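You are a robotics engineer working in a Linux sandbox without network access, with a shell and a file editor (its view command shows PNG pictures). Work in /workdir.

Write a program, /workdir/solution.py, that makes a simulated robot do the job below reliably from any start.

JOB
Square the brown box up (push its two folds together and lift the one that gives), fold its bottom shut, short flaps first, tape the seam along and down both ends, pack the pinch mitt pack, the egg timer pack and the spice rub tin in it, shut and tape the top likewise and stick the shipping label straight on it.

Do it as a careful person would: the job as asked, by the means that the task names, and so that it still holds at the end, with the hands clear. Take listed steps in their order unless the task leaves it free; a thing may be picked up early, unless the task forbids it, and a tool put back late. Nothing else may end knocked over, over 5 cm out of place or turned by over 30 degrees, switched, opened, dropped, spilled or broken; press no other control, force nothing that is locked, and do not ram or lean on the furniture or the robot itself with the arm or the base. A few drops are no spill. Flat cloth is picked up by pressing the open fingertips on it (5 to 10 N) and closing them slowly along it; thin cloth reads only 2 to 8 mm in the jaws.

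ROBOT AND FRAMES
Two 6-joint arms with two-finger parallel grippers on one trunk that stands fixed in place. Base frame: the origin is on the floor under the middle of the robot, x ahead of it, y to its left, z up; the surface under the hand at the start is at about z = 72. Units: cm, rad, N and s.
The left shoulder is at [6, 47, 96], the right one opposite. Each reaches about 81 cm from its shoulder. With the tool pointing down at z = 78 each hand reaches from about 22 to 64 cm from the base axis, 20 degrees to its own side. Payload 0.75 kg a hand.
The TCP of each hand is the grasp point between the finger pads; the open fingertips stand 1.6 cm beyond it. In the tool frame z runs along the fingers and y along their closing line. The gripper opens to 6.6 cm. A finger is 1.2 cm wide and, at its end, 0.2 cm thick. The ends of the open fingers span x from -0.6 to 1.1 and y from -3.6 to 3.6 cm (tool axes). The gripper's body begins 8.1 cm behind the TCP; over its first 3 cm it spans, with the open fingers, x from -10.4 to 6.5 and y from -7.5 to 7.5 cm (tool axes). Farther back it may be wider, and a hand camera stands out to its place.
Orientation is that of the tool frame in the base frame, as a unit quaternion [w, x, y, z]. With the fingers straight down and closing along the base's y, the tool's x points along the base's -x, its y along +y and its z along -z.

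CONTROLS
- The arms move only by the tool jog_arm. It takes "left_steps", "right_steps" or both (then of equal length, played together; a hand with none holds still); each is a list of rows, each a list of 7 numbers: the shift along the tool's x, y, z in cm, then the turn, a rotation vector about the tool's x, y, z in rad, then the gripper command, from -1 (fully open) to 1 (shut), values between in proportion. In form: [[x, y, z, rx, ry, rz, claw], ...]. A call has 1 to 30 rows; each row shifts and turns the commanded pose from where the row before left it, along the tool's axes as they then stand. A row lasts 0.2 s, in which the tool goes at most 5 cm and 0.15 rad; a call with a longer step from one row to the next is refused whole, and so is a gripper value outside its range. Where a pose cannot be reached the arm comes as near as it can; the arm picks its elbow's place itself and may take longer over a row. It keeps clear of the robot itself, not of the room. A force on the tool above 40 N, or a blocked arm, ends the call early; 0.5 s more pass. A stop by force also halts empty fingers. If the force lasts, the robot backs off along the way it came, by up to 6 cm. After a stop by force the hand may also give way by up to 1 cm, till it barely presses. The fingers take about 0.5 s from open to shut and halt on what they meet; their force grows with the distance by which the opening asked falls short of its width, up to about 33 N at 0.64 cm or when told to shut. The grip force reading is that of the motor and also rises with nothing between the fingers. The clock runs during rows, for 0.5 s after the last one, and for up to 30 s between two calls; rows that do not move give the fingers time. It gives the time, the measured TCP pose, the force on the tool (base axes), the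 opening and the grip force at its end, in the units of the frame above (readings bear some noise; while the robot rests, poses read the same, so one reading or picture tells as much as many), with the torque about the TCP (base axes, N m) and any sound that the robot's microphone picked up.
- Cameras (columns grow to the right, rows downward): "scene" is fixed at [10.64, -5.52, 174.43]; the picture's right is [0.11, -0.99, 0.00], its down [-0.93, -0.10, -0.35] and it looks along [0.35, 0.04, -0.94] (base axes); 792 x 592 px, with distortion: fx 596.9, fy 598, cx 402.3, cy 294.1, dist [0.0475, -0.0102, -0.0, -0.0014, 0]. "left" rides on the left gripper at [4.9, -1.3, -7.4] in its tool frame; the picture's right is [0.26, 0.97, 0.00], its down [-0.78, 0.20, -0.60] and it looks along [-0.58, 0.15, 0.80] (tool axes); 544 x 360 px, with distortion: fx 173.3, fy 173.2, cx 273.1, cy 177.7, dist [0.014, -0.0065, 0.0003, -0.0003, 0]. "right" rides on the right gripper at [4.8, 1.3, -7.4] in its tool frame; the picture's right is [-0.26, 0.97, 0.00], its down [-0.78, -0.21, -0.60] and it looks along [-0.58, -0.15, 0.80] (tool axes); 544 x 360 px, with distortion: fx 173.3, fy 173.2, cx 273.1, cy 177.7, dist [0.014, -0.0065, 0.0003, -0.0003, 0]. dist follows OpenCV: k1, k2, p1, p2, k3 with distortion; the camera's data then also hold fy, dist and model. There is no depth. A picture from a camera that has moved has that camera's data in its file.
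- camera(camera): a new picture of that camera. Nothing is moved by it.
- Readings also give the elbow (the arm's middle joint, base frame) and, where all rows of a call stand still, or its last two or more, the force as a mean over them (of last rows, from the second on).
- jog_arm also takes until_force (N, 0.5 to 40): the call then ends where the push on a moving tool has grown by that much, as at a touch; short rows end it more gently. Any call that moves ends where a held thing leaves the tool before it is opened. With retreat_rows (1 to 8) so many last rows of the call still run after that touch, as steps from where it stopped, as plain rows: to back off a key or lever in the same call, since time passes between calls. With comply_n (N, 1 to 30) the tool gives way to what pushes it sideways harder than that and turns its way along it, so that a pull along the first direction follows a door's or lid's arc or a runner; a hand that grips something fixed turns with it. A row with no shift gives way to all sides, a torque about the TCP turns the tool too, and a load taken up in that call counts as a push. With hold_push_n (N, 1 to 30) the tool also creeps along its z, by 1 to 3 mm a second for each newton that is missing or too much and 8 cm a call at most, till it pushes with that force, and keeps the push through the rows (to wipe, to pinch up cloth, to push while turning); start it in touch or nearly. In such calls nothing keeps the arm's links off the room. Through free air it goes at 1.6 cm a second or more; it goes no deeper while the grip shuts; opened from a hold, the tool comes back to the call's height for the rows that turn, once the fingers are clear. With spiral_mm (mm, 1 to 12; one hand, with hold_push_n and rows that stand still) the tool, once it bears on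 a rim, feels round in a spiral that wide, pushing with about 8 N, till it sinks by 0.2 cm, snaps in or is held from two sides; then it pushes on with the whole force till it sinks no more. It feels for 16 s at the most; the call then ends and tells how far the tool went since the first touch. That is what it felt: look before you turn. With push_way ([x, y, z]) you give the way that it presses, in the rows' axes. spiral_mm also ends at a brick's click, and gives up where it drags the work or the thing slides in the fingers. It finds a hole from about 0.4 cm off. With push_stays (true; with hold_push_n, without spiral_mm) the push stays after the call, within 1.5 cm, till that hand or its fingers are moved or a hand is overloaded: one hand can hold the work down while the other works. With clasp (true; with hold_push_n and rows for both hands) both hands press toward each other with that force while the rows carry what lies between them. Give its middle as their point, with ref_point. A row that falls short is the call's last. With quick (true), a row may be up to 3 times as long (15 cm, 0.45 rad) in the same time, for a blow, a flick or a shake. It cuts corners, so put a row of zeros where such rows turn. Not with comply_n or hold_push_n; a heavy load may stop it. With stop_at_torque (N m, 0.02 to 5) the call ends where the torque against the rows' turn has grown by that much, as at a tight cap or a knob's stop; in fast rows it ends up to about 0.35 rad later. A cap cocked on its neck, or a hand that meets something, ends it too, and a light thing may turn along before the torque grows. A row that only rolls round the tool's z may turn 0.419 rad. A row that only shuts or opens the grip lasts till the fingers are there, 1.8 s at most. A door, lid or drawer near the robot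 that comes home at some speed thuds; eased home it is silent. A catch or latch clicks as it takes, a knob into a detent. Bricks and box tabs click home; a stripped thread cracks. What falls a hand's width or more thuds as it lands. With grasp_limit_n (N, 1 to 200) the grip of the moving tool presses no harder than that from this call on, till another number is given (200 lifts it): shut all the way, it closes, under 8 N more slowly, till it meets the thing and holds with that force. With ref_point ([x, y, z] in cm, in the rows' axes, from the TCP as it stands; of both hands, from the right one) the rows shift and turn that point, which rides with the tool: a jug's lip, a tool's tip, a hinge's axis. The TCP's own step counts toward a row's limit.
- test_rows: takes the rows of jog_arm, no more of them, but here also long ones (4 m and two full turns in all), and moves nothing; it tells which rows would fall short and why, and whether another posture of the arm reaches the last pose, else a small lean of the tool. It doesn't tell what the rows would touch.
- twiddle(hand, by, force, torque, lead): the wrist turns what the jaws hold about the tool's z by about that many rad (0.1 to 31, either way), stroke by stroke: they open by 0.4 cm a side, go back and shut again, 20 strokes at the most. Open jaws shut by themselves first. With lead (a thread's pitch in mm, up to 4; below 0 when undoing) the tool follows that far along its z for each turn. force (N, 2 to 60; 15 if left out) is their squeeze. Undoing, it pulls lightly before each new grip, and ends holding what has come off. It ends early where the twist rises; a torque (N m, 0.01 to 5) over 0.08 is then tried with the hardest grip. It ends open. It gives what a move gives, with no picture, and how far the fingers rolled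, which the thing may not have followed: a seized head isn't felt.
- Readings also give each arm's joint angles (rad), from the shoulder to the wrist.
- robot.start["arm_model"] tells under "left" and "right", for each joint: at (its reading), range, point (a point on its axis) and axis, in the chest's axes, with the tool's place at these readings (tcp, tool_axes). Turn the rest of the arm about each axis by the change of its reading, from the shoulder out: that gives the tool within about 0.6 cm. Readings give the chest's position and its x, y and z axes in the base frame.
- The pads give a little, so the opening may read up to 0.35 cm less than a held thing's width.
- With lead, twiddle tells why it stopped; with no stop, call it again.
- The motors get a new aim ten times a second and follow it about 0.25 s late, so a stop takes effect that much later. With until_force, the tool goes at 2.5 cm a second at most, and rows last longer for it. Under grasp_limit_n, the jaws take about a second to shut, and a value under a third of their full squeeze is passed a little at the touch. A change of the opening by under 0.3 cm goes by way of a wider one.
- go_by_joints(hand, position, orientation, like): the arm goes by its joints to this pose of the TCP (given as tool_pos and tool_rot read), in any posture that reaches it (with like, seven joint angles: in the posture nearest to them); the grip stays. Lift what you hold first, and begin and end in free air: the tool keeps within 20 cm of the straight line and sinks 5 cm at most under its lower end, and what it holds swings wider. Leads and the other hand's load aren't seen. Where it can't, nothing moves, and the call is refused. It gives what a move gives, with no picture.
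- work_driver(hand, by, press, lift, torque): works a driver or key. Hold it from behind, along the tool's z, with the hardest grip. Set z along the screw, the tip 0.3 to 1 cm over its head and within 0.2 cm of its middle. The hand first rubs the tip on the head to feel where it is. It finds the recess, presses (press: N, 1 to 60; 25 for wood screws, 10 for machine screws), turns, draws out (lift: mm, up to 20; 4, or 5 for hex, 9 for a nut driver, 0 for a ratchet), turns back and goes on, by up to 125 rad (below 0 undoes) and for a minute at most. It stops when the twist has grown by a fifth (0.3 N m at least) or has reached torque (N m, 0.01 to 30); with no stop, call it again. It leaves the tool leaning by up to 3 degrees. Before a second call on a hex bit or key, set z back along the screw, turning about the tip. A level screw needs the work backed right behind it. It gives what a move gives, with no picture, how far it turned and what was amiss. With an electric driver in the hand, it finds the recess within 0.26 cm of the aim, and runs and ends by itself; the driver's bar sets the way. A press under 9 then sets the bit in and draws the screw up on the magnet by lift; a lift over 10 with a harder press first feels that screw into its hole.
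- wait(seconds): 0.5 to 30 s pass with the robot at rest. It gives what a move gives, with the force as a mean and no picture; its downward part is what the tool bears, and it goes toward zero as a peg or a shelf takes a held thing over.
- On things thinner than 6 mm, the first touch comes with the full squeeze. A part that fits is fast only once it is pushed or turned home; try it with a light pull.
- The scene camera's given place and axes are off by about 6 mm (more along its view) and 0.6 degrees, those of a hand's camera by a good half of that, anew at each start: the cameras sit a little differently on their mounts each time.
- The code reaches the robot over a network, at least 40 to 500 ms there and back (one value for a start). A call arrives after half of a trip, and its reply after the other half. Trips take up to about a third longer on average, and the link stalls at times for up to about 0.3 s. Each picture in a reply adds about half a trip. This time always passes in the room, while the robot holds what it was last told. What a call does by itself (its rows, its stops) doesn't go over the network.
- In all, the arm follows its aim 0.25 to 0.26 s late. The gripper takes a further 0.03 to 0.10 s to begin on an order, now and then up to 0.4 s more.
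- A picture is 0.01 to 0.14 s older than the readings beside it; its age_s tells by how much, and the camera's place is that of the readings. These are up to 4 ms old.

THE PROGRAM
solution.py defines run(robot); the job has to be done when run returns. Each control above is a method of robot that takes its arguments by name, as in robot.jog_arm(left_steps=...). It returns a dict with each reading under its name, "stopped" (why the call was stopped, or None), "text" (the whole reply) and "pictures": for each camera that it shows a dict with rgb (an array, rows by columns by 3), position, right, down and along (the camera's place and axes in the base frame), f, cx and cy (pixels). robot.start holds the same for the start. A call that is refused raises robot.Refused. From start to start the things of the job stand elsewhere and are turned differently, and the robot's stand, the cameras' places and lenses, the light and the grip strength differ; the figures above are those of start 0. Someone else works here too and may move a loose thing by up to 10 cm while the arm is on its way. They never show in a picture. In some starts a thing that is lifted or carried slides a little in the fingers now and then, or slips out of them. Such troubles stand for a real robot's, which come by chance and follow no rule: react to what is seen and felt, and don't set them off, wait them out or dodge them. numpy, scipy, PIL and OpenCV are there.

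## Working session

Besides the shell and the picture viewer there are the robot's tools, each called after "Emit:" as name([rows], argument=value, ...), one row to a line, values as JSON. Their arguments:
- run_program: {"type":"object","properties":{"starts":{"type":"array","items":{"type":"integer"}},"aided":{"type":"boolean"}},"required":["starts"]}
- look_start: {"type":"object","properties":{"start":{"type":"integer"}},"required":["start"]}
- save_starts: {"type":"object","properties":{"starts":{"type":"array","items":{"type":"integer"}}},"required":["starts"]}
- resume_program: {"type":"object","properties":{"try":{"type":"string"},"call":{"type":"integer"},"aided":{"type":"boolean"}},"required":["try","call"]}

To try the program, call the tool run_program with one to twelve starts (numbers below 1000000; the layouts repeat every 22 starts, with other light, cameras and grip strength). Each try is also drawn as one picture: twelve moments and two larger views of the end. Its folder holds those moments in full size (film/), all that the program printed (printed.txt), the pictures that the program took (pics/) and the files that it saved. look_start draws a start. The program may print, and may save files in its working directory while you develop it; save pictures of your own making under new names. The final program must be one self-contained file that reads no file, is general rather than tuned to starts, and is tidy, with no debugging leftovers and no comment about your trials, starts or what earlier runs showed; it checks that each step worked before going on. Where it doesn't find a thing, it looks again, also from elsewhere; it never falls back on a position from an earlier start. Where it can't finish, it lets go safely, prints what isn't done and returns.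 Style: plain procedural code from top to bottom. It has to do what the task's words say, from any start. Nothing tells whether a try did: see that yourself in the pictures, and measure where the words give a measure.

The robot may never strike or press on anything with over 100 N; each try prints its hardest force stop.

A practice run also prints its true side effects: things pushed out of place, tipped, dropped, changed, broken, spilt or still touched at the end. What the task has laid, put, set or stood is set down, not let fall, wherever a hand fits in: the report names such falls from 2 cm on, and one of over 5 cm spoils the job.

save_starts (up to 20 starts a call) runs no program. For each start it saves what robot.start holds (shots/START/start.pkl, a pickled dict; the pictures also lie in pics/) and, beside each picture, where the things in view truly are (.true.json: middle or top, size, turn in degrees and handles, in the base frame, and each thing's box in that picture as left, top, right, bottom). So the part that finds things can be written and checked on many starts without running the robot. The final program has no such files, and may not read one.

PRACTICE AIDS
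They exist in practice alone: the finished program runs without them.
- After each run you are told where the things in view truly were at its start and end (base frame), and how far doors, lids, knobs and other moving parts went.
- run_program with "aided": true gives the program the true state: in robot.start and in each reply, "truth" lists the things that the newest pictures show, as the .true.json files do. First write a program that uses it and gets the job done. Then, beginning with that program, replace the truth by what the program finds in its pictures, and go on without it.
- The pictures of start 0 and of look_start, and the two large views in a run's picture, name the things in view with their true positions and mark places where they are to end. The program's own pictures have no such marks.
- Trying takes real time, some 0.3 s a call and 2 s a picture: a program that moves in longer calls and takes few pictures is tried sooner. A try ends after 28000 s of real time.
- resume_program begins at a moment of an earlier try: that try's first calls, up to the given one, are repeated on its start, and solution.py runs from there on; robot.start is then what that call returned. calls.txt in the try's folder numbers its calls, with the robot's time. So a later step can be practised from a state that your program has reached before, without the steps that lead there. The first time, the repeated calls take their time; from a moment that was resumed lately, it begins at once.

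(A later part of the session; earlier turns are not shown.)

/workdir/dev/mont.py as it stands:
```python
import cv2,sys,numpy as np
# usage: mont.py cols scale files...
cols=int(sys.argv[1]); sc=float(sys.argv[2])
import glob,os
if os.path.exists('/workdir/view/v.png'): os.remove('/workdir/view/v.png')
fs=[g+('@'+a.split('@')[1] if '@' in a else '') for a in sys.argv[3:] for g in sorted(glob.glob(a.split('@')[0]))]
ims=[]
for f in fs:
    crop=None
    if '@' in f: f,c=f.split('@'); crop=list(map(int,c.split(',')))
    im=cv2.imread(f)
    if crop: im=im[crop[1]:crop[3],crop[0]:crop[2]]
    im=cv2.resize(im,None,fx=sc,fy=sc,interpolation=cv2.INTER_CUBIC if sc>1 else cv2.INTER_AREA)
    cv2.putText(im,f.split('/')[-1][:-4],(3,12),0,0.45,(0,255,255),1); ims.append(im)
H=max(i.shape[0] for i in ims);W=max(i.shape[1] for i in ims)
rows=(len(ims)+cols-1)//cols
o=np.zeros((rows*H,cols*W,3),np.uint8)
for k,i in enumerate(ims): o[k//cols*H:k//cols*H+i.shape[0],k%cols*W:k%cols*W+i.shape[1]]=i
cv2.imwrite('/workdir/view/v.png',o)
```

Emit:
resume_program(try="061_start3", call=212, aided=true)

```text
start 3: the program ran to its end; ended at 595 s after 42 calls; force stops 0; side effects: none; picture: runs/062_start3/film.png
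truly, at the start (base frame, cm): brown box middle [39.9, -10.8, 72.2], turned -73.0 degrees; pinch mitt pack middle [47.4, 15.0, 74.4], turned 37.0 degrees; brown box inside top [35.6, -12.2, 80.3], turned -73.0 degrees; egg timer pack middle [41.5, 21.8, 74.2], turned 41.0 degrees; spice rub tin middle [35.5, 28.8, 74.4], turned 41.0 degrees; shipping label middle [66.6, 18.4, 79.5], turned -83.0 degrees; brown box left bottom flap middle [30.3, -9.6, 72.8], turned to 0.0 degrees (shut 90.0, open 0.0); prize tray middle [41.5, 21.8, 72.4], turned 41.0 degrees; brown box left wall middle [38.7, -7.0, 72.8], turned to 2.0 degrees (shut 90.0, open 0.0); brown box front bottom flap middle [31.2, -13.6, 72.2], turned to 0.0 degrees (shut 90.0, open 0.0); brown box left top flap middle [47.0, -4.4, 72.8], turned to 0.0 degrees (shut 90.0, open 0.0); brown box front top flap middle [48.6, -8.1, 72.2], turned to 0.0 degrees (shut 90.0, open 0.0); brown box back bottom flap middle [35.9, -28.8, 73.1], turned to 0.0 degrees (shut 90.0, open 0.0); brown box back wall middle [44.7, -26.1, 73.1], turned to 178.0 degrees (shut 90.0, open 0.0); brown box back top flap middle [53.4, -23.4, 73.1], turned to 0.0 degrees (shut 90.0, open 0.0); brown box right bottom flap middle [37.5, -32.5, 72.5], turned to -0.0 degrees (shut 90.0, open 0.0)
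truly, at the end (base frame, cm): brown box middle [38.2, -28.2, 77.2], turned 179.0 degrees; spice rub tin middle [35.2, 30.6, 74.4], turned 42.0 degrees; shipping label middle [66.6, 18.4, 79.5], turned -83.0 degrees; brown box back wall middle [37.8, -11.9, 77.2], turned to 92.4 degrees (shut 90.0, open 0.0); brown box front top flap middle [38.2, -28.2, 86.4], turned to 0.6 degrees (shut 90.0, open 0.0); brown box back top flap middle [37.8, -11.9, 86.4], turned to 0.7 degrees (shut 90.0, open 0.0); brown box front bottom flap middle [38.3, -24.2, 72.2], turned to 90.1 degrees (shut 90.0, open 0.0); brown box back bottom flap middle [37.7, -15.9, 72.2], turned to 90.1 degrees (shut 90.0, open 0.0); brown box left bottom flap middle [46.1, -20.3, 72.6], turned to 89.8 degrees (shut 90.0, open 0.0); brown box left wall middle [50.2, -20.2, 77.2], turned to 87.6 degrees (shut 90.0, open 0.0); brown box left top flap middle [50.1, -20.2, 86.0], turned to 1.0 degrees (shut 90.0, open 0.0); red tape gun middle [42.5, -50.3, 74.9], turned -7.0 degrees; brown box right wall middle [25.8, -19.9, 77.2], turned to 87.6 degrees (shut 90.0, open 0.0); brown box right top flap middle [25.8, -19.9, 86.0], turned to 0.2 degrees (shut 90.0, open 0.0); prize tray middle [41.4, 23.9, 72.4], turned 43.0 degrees; label feeder middle [69.2, 18.7, 75.7], turned -83.0 degrees
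truly, parts that move: brown box left bottom flap turns from 90 (shut) to 0 (open) degrees: 0 at the start, 0 to 91.8 on the way, 89.8 at the end; brown box left wall turns from 90 (shut) to 0 (open) degrees: 2 at the start, 2 to 87.6 on the way, 87.6 at the end; brown box front bottom flap turns from 90 (shut) to 0 (open) degrees: 0 at the start, 0 to 90.3 on the way, 90.1 at the end; brown box left top flap turns from 90 (shut) to 0 (open) degrees: 0 at the start, 0 to 1.1 on the way, 1 at the end; brown box front top flap turns from 90 (shut) to 0 (open) degrees: 0 at the start, 0 to 0.7 on the way, 0.6 at the end; brown box back bottom flap turns from 90 (shut) to 0 (open) degrees: 0 at the start, 0 to 90.4 on the way, 90.1 at the end; brown box back wall turns from 90 (shut) to 0 (open) degrees: 178 at the start, 92.4 to 178 on the way, 92.4 at the end; brown box back top flap turns from 90 (shut) to 0 (open) degrees: 0 at the start, 0 to 0.7 on the way, 0.7 at the end
CP laid 220
CP end 235
CP up 254
```

```bash
cd /workdir; dev/L 130 | grep -v '^turn'; R=$(ls -d runs/* | tail -1); python3 dev/mont.py 4 0.6 "$R/*_scene.png@100,50,650,550"
```

```text
runs/062_start3
laid [217] r tip [ 36.42 -50.76  72.37] lag [-0.18  0.34 -0.08] [ 1.  0. -0.] F [ 6. -1. -5.] T [ 0.05  0.68 -0.08] gap 1.37 24.1
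CHECKPOINT laid 220
   choose left (np.float64(0.9632915927572148), (24, 0, 1))
   choose right (np.float64(0.914838436604696), (40, 0, 1))
# turn2 [225] t536 bbf:90 fbf:90 ftf:0 lbf:92 ltf:1 lw:88 rbf:92 rtf:-0 rw:88 | ([37.9, -20.4, 85.1], -5.0, 90)
# turn5 [227] t540 bbf:90 btf:1 bw:92 fbf:90 ftf:1 lbf:92 ltf:1 lw:88 rtf:0 rw:88 | ([40.2, -21.9, 89.8], -5.0, 89)
# turn8 [229] t543 bbf:90 btf:1 bw:92 fbf:90 ftf:1 lbf:90 ltf:1 lw:88 rtf:0 rw:88 | ([37.3, -22.8, 88.8], 112.0, 89)
# turn10 [231] t546 bbf:90 btf:1 bw:92 fbf:90 ftf:1 lbf:90 ltf:1 lw:88 rtf:0 rw:88 | ([39.5, -24.3, 88.8], 177.0, 90)
# turn11 [233] t549 bbf:90 btf:1 bw:92 fbf:90 ftf:1 lbf:90 ltf:1 lw:88 rtf:0 rw:88 | ([40.0, -24.1, 84.8], 159.0, 88)
# turn12 [235] t552 bbf:90 btf:1 bw:92 fbf:90 ftf:1 lbf:90 ltf:1 lw:88 rtf:0 rw:88 | ([40.7, -24.0, 84.3], 91.0, 88)
CHECKPOINT end 235
   choose left (np.float64(0.16698717856385392), (24, -12, 1))
   choose right (np.float64(0.9622726116154936), (40, 0, -1))
# turn2 [244] t578 bbf:90 btf:1 fbf:90 ftf:1 lbf:90 ltf:1 lw:88 rtf:0 rw:88 | ([41.7, -24.7, 84.3], 90.0, 88)
# turn5 [246] t581 bbf:90 btf:1 fbf:90 ftf:1 lbf:90 ltf:1 lw:88 rtf:0 rw:88 | ([41.0, -25.8, 86.5], 172.0, 87)
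# turn8 [248] t584 bbf:90 btf:1 bw:92 fbf:90 ftf:1 lbf:90 ltf:1 lw:88 rtf:0 rw:88 | ([39.7, -27.1, 84.0], 174.0, 87)
# turn10 [250] t587 bbf:90 btf:1 bw:92 fbf:90 ftf:1 lbf:90 ltf:1 lw:88 rtf:0 rw:88 | ([38.1, -28.0, 84.5], 174.0, 85)
# turn11 [252] t591 bbf:90 btf:1 bw:92 fbf:90 ftf:1 lbf:90 ltf:1 lw:88 rbf:90 rtf:0 rw:88 | ([38.3, -28.1, 77.2], 175.0, 88)
# turn12 [254] t594 bbf:90 btf:1 bw:92 fbf:90 ftf:1 lbf:90 ltf:1 lw:88 rtf:0 rw:88 | ([38.2, -28.2, 77.2], 179.0, 90)
CHECKPOINT up 254
```

View /workdir/view/v.png

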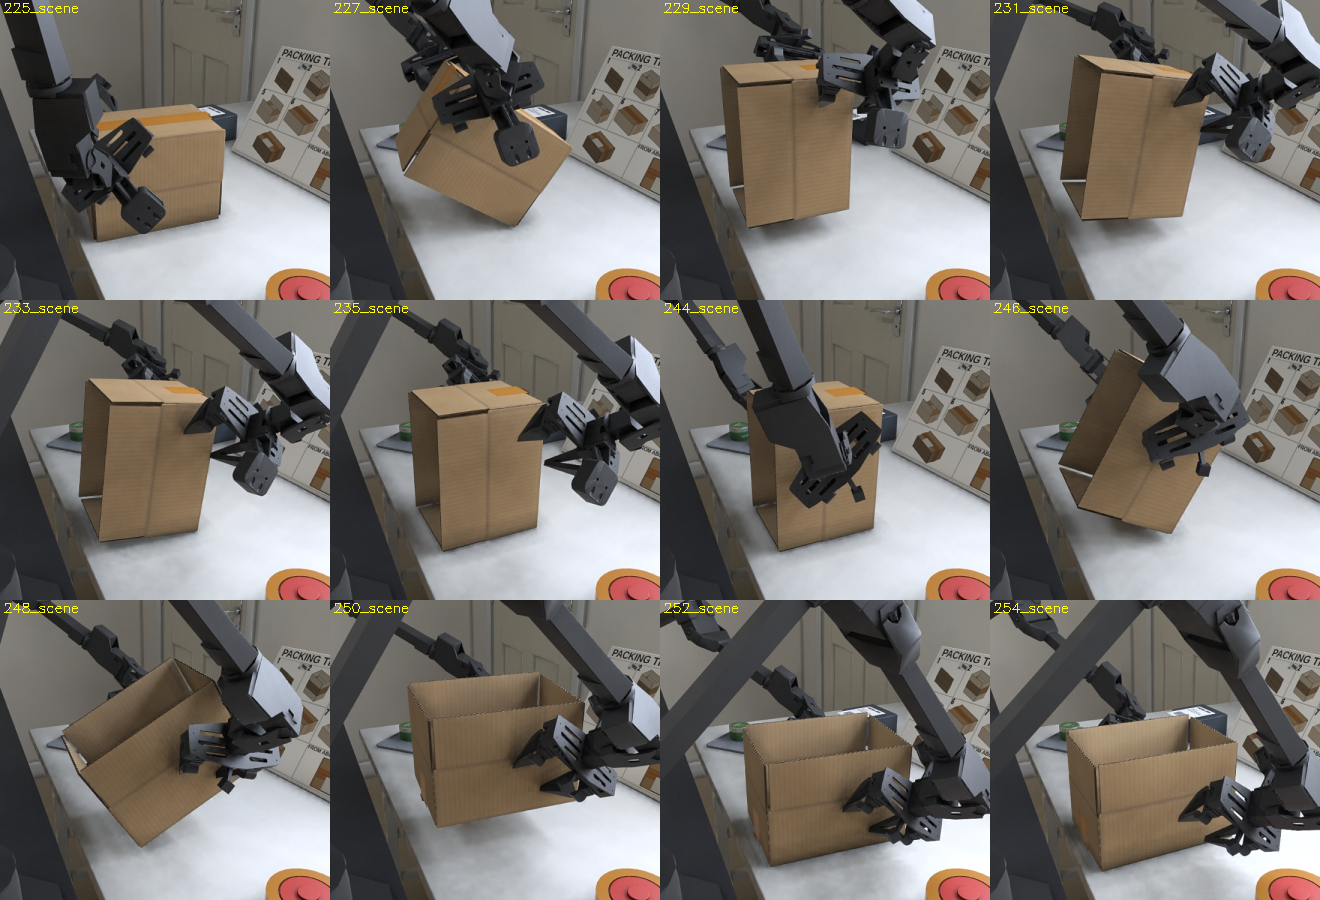

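```bash
cd /workdir && ls && ls src dev && wc -l src/*.py && cat src/10_geo.py src/20_move.py
```

```text
__pycache__
dev
pics
runs
shots
solution.py
src
start0
view
dev:
L
base0.py
base1.py
cal.pkl
e1.py
e10.py
e11.py
e12.py
e13.py
e14.py
e15.py
e16.py
e17.py
e18.py
e19.py
e2.py
e20.py
e21.py
e22.py
e23.py
e24.py
e25.py
e26.py
e27.py
e28.py
e29.py
e3.py
e30.py
e31.py
e32.py
e33.py
e4.py
e5.py
e6.py
e7.py
e8.py
e9.py
gunlib.py
harness.py
kin.py
lay.py
load.py
mk.sh
mont.py
plot.py
t10.py
t11.py
t12.py
t13.py
t14.py
t15.py
t16.py
t17.py
t18.py
t19.py
t2.py
t20.py
t21.py
t3.py
t4.py
t5.py
t6.py
t7.py
t8.py
t9.py
t_kin.py
tab.py
tapehead.py
vis0.py
x.py

src:
10_geo.py
20_move.py
25_plan.py
30_see.py
40_flat.py
45_survey.py
55_box.py
60_gun.py
  152 src/10_geo.py
  238 src/20_move.py
  141 src/25_plan.py
  158 src/30_see.py
   88 src/40_flat.py
   33 src/45_survey.py
  115 src/55_box.py
  160 src/60_gun.py
 1085 total
import cv2
import numpy as np
from scipy.optimize import least_squares
from scipy.spatial.transform import Rotation

HANDS = ('left', 'right')
TABLE = 72.0
UP = np.array([0.0, 0.0, 1.0])
S = {}  # the robot, its last readings, where each hand is aimed, and what has been measured


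class Trouble(Exception):
    """A step that could not be done."""


# ---------------------------------------------------------------- geometry

def V(*values):
    return np.array(values, float)


def unit(v):
    v = np.asarray(v, float)
    return v / np.linalg.norm(v)


def cosd(degrees):
    return np.cos(np.radians(degrees))


def sind(degrees):
    return np.sin(np.radians(degrees))


def wrap(angle):
    return (angle + np.pi) % (2 * np.pi) - np.pi


def rot(vector):
    return cv2.Rodrigues(np.asarray(vector, float))[0]


def rotvec(R):
    return Rotation.from_matrix(R).as_rotvec()


def turn(axis, degrees):
    return rot(unit(axis) * np.radians(degrees))


def rz(a):
    c, s = np.cos(a), np.sin(a)
    return np.array([[c, -s, 0], [s, c, 0], [0, 0, 1]])


def ry(a):
    c, s = np.cos(a), np.sin(a)
    return np.array([[c, 0, s], [0, 1, 0], [-s, 0, c]])


def frame(z, y):
    """Tool axes with the fingers along z, closing as nearly as can be along y."""
    z = unit(z)
    y = unit(y - z * np.dot(y, z))
    return np.column_stack([np.cross(y, z), y, z])


def leaning(toward, degrees):
    """The direction straight down, tilted toward a level direction."""
    return -UP * cosd(degrees) + unit(toward) * sind(degrees)


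def at_tip(point, R, y=0.0):
    """The tool pose that puts the fingertips (or the one at this tool y) at a point."""
    return point - R @ V(0.25, y, 1.6), R


def shifted(tool, by):
    return tool[0] + by, tool[1]


# ---------------------------------------------------------------- arm kinematics

SIDE = {'left': -1.0, 'right': 1.0}
UPPER, FORE, HAND, CRANK = 30.59, 30.0, 19.97, 0.1974
Q_LOW = V(-3.0, -1.75, 0.15, -3.0, -1.78, -3.0)
Q_HIGH = V(3.0, 1.18, 3.0, 3.0, 2.14, 3.0)
STIFFNESS = V(60, 280, 320, 80, 300, 9)  # N m per rad


def shoulder(hand):
    return V(6, -47 * SIDE[hand], 96)


def arm_points(hand, q):
    """Elbow, wrist, TCP and tool axes at these joint angles."""
    s = SIDE[hand]
    waist = rz(s * q[0])
    elbow = shoulder(hand) + waist @ ry(q[1] + CRANK)[:, 2] * UPPER
    forearm = waist @ ry(q[1] + q[2])
    wrist = elbow + forearm[:, 2] * FORE
    R = forearm @ rz(s * q[3]) @ ry(q[4]) @ rz(s * q[5])
    return elbow, wrist, wrist + R[:, 2] * HAND, R


def forward(hand, q):
    return arm_points(hand, q)[2:]


def postures(hand, p, R):
    """Both elbow-up sets of joint angles for a tool pose; none if it is out of reach."""
    s = SIDE[hand]
    w = p - R[:, 2] * HAND - shoulder(hand)
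    d = np.linalg.norm(w)
    if not 5 < d < UPPER + FORE - 0.02:
        return []
    heading, lean = np.arctan2(w[1], w[0]), np.arctan2(np.hypot(w[0], w[1]), w[2])
    a = np.arccos((UPPER ** 2 + d * d - FORE ** 2) / (2 * UPPER * d))
    b = np.arccos((FORE ** 2 + d * d - UPPER ** 2) / (2 * FORE * d))
    M = (rz(heading) @ ry(lean + b)).T @ R
    bend = np.arccos(np.clip(M[2, 2], -1, 1))
    u, v = np.arctan2(M[1, 2], M[0, 2]), np.arctan2(M[2, 1], -M[2, 0])
    return [V(s * heading, lean - a - CRANK, a + b + CRANK, s * wrap(u + flip), sign * bend, s * wrap(v + flip))
            for flip, sign in ((0, 1), (np.pi, -1))]


def nearest_posture(hand, p, R, near):
    found = [near + wrap(q - near) for q in postures(hand, p, R)]
    return min(found, key=lambda q: np.abs(q - near).sum()) if found else None


def allowed(q, margin=0.0):
    return q is not None and bool((q > Q_LOW + margin).all() and (q < Q_HIGH - margin).all())


def true_pose(hand, q, error=None):
    """Where the tool really is at these joint readings. The error: joint offsets, shift, turn, camera mount."""
    error = S['error'][hand] if error is None else error
    p, R = forward(hand, q + error[:6])
    return p + error[6:9], rot(error[9:12]) @ R


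def joints_for(hand, tool, near=None):
    """The joint readings that really put the tool at a pose: those next to near, or else all allowed ones."""
    error = S['error'][hand]
    p, R = tool[0] - error[6:9], rot(-error[9:12]) @ tool[1]
    if near is None:
        return [q - error[:6] for q in postures(hand, p, R) if allowed(q - error[:6])]
    q = nearest_posture(hand, p, R, near + error[:6])
    return None if q is None else q - error[:6]


# ---------------------------------------------------------------- motion

def begin(robot):
    S.update(robot=robot, reading=robot.start, grip={}, aim={}, sent={}, held={}, weight={},
             drift={hand: np.zeros(6) for hand in HANDS}, bias={hand: np.zeros(6) for hand in HANDS},
             error={hand: np.zeros(18) for hand in HANDS},
             room={'table': [block((60, 0, TABLE - 10), (200, 300, 20))], 'bench': [block((0, 0, 73), (39, 130, 21))],
                   'leaflet': [block((76, -20, 85), (30, 70, 28))]})
    for hand in HANDS:
        take_stock(hand)
        S['grip'][hand] = 6.6


def read_pose(hand):
    w, x, y, z = S['reading'][hand + '_tool_rot']
    return V(*S['reading'][hand + '_tool_pos']), Rotation.from_quat([x, y, z, w]).as_matrix()


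def joints(hand):
    """The measured joint angles, refined by the finer reading of the tool's pose."""
    q = np.delete(S['reading'][hand + '_joint angles'], 2)
    fine = nearest_posture(hand, *read_pose(hand), q)
    return fine if fine is not None and np.abs(fine - q).max() < 0.03 else q


def pose(hand):
    return true_pose(hand, joints(hand))


def aim(hand):
    return true_pose(hand, S['aim'][hand])


def tip(hand, y=0.0):
    p, R = pose(hand)
    return p + R @ V(0.25, y, 1.6)


def gap(hand):
    return S['reading'][hand + '_finger_gap']


def force(hand):
    return V(*S['reading'].get(hand + '_mean force', S['reading'][hand + '_ft_force']))


def between(a, b, share):
    return a[0] + (b[0] - a[0]) * share, a[1] @ rot(rotvec(a[1].T @ b[1]) * share)


def follow(hand, tools, q):
    """Joint angles along a run of tool poses, or None where the arm cannot keep to it."""
    path = []
    for tool in tools:
        new = joints_for(hand, tool, q)
        if not allowed(new) or np.abs(new - q).max() > 0.9:
            return None
        path.append(new)
        q = new
    return path


def straight(start, ways, step, twist):
    """Rows along straight lines through each hand's waypoints; the hands pass their waypoints together."""
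    rows, last = {hand: [] for hand in ways}, dict(start)
    for i in range(max(len(way) for way in ways.values())):
        goal = {hand: way[min(i, len(way) - 1)] for hand, way in ways.items()}
        n = max(max(np.linalg.norm(goal[h][0] - last[h][0]) / step,
                    np.linalg.norm(rotvec(last[h][1].T @ goal[h][1])) / twist) for h in ways)
        n = max(1, int(np.ceil(n - 1e-6)))
        for hand in ways:
            rows[hand] += [between(last[hand], goal[hand], k / n) for k in range(1, n + 1)]
        last = goal
    return rows


def give(hand, q, point, push):
    """How far the joints give way when a point (in tool axes) pushes with this force."""
    def place(q):
        p, R = forward(hand, q)
        return p + R @ point

    return V(*[(place(q + 1e-3 * e) - place(q)) @ push for e in np.eye(6)]) * 10 / STIFFNESS


def pressing(hand, tool, point, push):
    """The pose to aim at so that the tool rests at a pose while a point of it pushes with this force."""
    q = joints_for(hand, tool, S['aim'][hand])
    if q is None:
        raise Trouble('a place is out of the %s hand\'s reach' % hand)
    return true_pose(hand, q + give(hand, q, tool[1].T @ (point - tool[0]), push))


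def order_for(hand, q, drift):
    """The pose to command so that the soft joints come to rest at q, against their weight and friction."""
    def energy(q):
        elbow, wrist, p = arm_points(hand, q)[:3]
        return (0.43 * elbow[2] + 0.24 * wrist[2] + 0.26 * p[2]) / 30

    sag = V(0, 1, 0.88, 1, 1, 0) * V(*[energy(q) - energy(q + 1e-3 * e) for e in np.eye(6)]) / 1e-3
    friction = V(0.1, 0.14 + 0.62 * abs(sag[1]), 0.38, 0.15, 0.16, 0.12)
    load = give(hand, q, *S['weight'][hand]) if hand in S['weight'] else 0
    return forward(hand, q + S['bias'][hand] + load + np.radians(friction * drift - sag))


def take_stock(hand):
    """Takes the hand, which must touch nothing, to be aimed where it is."""
    S['aim'][hand], S['bias'][hand] = joints(hand), np.zeros(6)
    S['sent'][hand] = order_for(hand, S['aim'][hand], S['drift'][hand])


def orders_along(hand, path):
    """The poses to command along a joint path, and the way that each joint last moved."""
    orders, last, drift = [], S['aim'][hand], S['drift'][hand]
    for q in path:
        drift = np.clip(drift + (q - last) / 0.002, -1, 1)
        orders.append((order_for(hand, q, drift), drift))
        last = q
    return orders


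def play(paths, rest=1, **options):
    """Runs joint paths as rows of jog_arm. Returns why it stopped early, or None."""
    count = max(len(path) for path in paths.values()) + rest
    paths = {hand: list(path) + [path[-1]] * (count - len(path)) for hand, path in paths.items()}
    orders = {hand: orders_along(hand, path) for hand, path in paths.items()}
    plan, last = [], S['sent']
    for i in range(count):
        goal = {hand: orders[hand][i][0] for hand in paths}
        parts = straight(last, {hand: [goal[hand]] for hand in paths}, 4.95, 0.149)
        plan += [(i, dict(zip(parts, part))) for part in zip(*parts.values())]
        last = goal
    size = int(np.ceil(len(plan) / np.ceil(len(plan) / 30)))
    for first in range(0, len(plan), size):
        part, rows = plan[first:first + size], {}
        lines = {hand: [S['sent'][hand]] + [goal[hand] for _, goal in part] for hand in paths}
        for hand, line in lines.items():
            claw = float(np.clip(1 - S['grip'][hand] / 3.3, -1, 1))
            rows[hand + '_steps'] = [[*map(float, R0.T @ (p - p0)), *map(float, rotvec(R0.T @ R)), claw]
                                     for (p0, R0), (p, R) in zip(line, line[1:])]
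        S['reading'] = S['robot'].jog_arm(**rows, **options)
        stopped = S['reading']['stopped']
        if 'out of reach' in S['reading']['text']:
            stopped = stopped or 'fell short'
        for hand, line in lines.items():
            if stopped:
                S['drift'][hand] = np.zeros(6)
                take_stock(hand)
            else:
                S['sent'][hand], S['drift'][hand] = line[-1], orders[hand][part[-1][0]][1]
                S['aim'][hand] = nearest_posture(hand, *forward(hand, paths[hand][part[-1][0]]), joints(hand))
        if stopped:
            return stopped
    return None


def move(left=None, right=None, step=3.0, twist=0.12, grips=None, rest=1, **options):
    """Moves one hand or both along straight lines to a tool pose, or through a list of them."""
    S['grip'].update(grips or {})
    ways = {hand: way if isinstance(way, list) else [way]
            for hand, way in (('left', left), ('right', right)) if way is not None}
    for hand in grips or {}:
        ways.setdefault(hand, [aim(hand)])
    rows = straight({hand: aim(hand) for hand in ways}, ways, step, twist)
    paths = {hand: follow(hand, rows[hand], S['aim'][hand]) for hand in ways}
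    for hand in ways:
        if paths[hand] is None:
            raise Trouble('the %s hand cannot follow its way' % hand)
    return play(paths, rest, **options)


def set_grip(hand, opening, rest=3, **options):
    S['grip'][hand] = opening
    return play({hand: [S['aim'][hand]]}, rest, **options)


def joint_line(hand, start, goal):
    """Evenly spaced joint angles from start to goal, no row longer than jog_arm takes."""
    fine = [forward(hand, start + (goal - start) * k / 12) for k in range(13)]
    need = max(max(np.linalg.norm(b[0] - a[0]) / 4.2, np.linalg.norm(rotvec(a[1].T @ b[1])) / 0.135)
               for a, b in zip(fine, fine[1:]))
    n = int(max(12 * need, np.abs(goal - start).max() / 0.2)) + 1
    return [start + (goal - start) * k / n for k in range(1, n + 1)]


def run_joints(hand, path):
    """Runs one hand's joint path; a stretch where the wrist is nearly straight is left to go_by_joints."""
    bends = np.abs([q[4] for q in path])
    straight_wrist = np.flatnonzero(bends < 0.3)
    if not len(straight_wrist):
        return play({hand: path})
    first = straight_wrist[0]
    last = min([i for i in range(first, len(path)) if bends[i] >= 0.3] + [len(path) - 1])
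    stopped = play({hand: path[:first] or [S['aim'][hand]]}, rest=0)
    if stopped:
        return stopped
    (p, R), drift = orders_along(hand, path[first:last + 1])[-1]
    S['reading'] = S['robot'].go_by_joints(hand=hand, position=p.tolist(), like=np.insert(path[last], 2, 0).tolist(),
                                           orientation=np.roll(Rotation.from_matrix(R).as_quat(), 1).tolist())
    S['aim'][hand], S['sent'][hand], S['drift'][hand] = path[last], (p, R), drift
    if S['reading']['stopped']:
        take_stock(hand)
        return S['reading']['stopped']
    return run_joints(hand, path[last + 1:]) if path[last + 1:] else None


def settle(*hands, within=0.2, tries=2):
    """Takes up what is left of the lag of hands that touch nothing."""
    goals = {hand: aim(hand) for hand in hands}
    for _ in range(tries):
        off = [hand for hand, (p, R) in goals.items()
               if np.linalg.norm(p - pose(hand)[0]) > within or np.linalg.norm(rotvec(R @ pose(hand)[1].T)) > 0.015]
        for hand in off:
            take_stock(hand)
        if not off or move(**{hand: goals[hand] for hand in off}, step=1.5):
            return


def bear_up(*hands, gain=0.8, reach=3.3):
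    """Commands each hand farther on by what its load has held it back, up to a reach that limits the force."""
    for hand in hands:
        q = S['aim'][hand]
        bias = S['bias'][hand] + gain * (q - joints(hand))
        arm = np.linalg.norm((aim(hand)[0] - shoulder(hand))[:2])
        most = V(reach / arm, 0.0, 0.0, 0.02, 0.0, 0.02)
        S['bias'][hand] = np.clip(bias, -most, most)


def relax(*hands):
    for hand in hands:
        S['bias'][hand] = np.zeros(6)


def touch(hand, by, newtons=6.0, step=0.4):
    """Shifts a hand slowly until it meets something. Tells whether it did."""
    return move(**{hand: shifted(aim(hand), by)}, step=step, until_force=newtons) is not None
```

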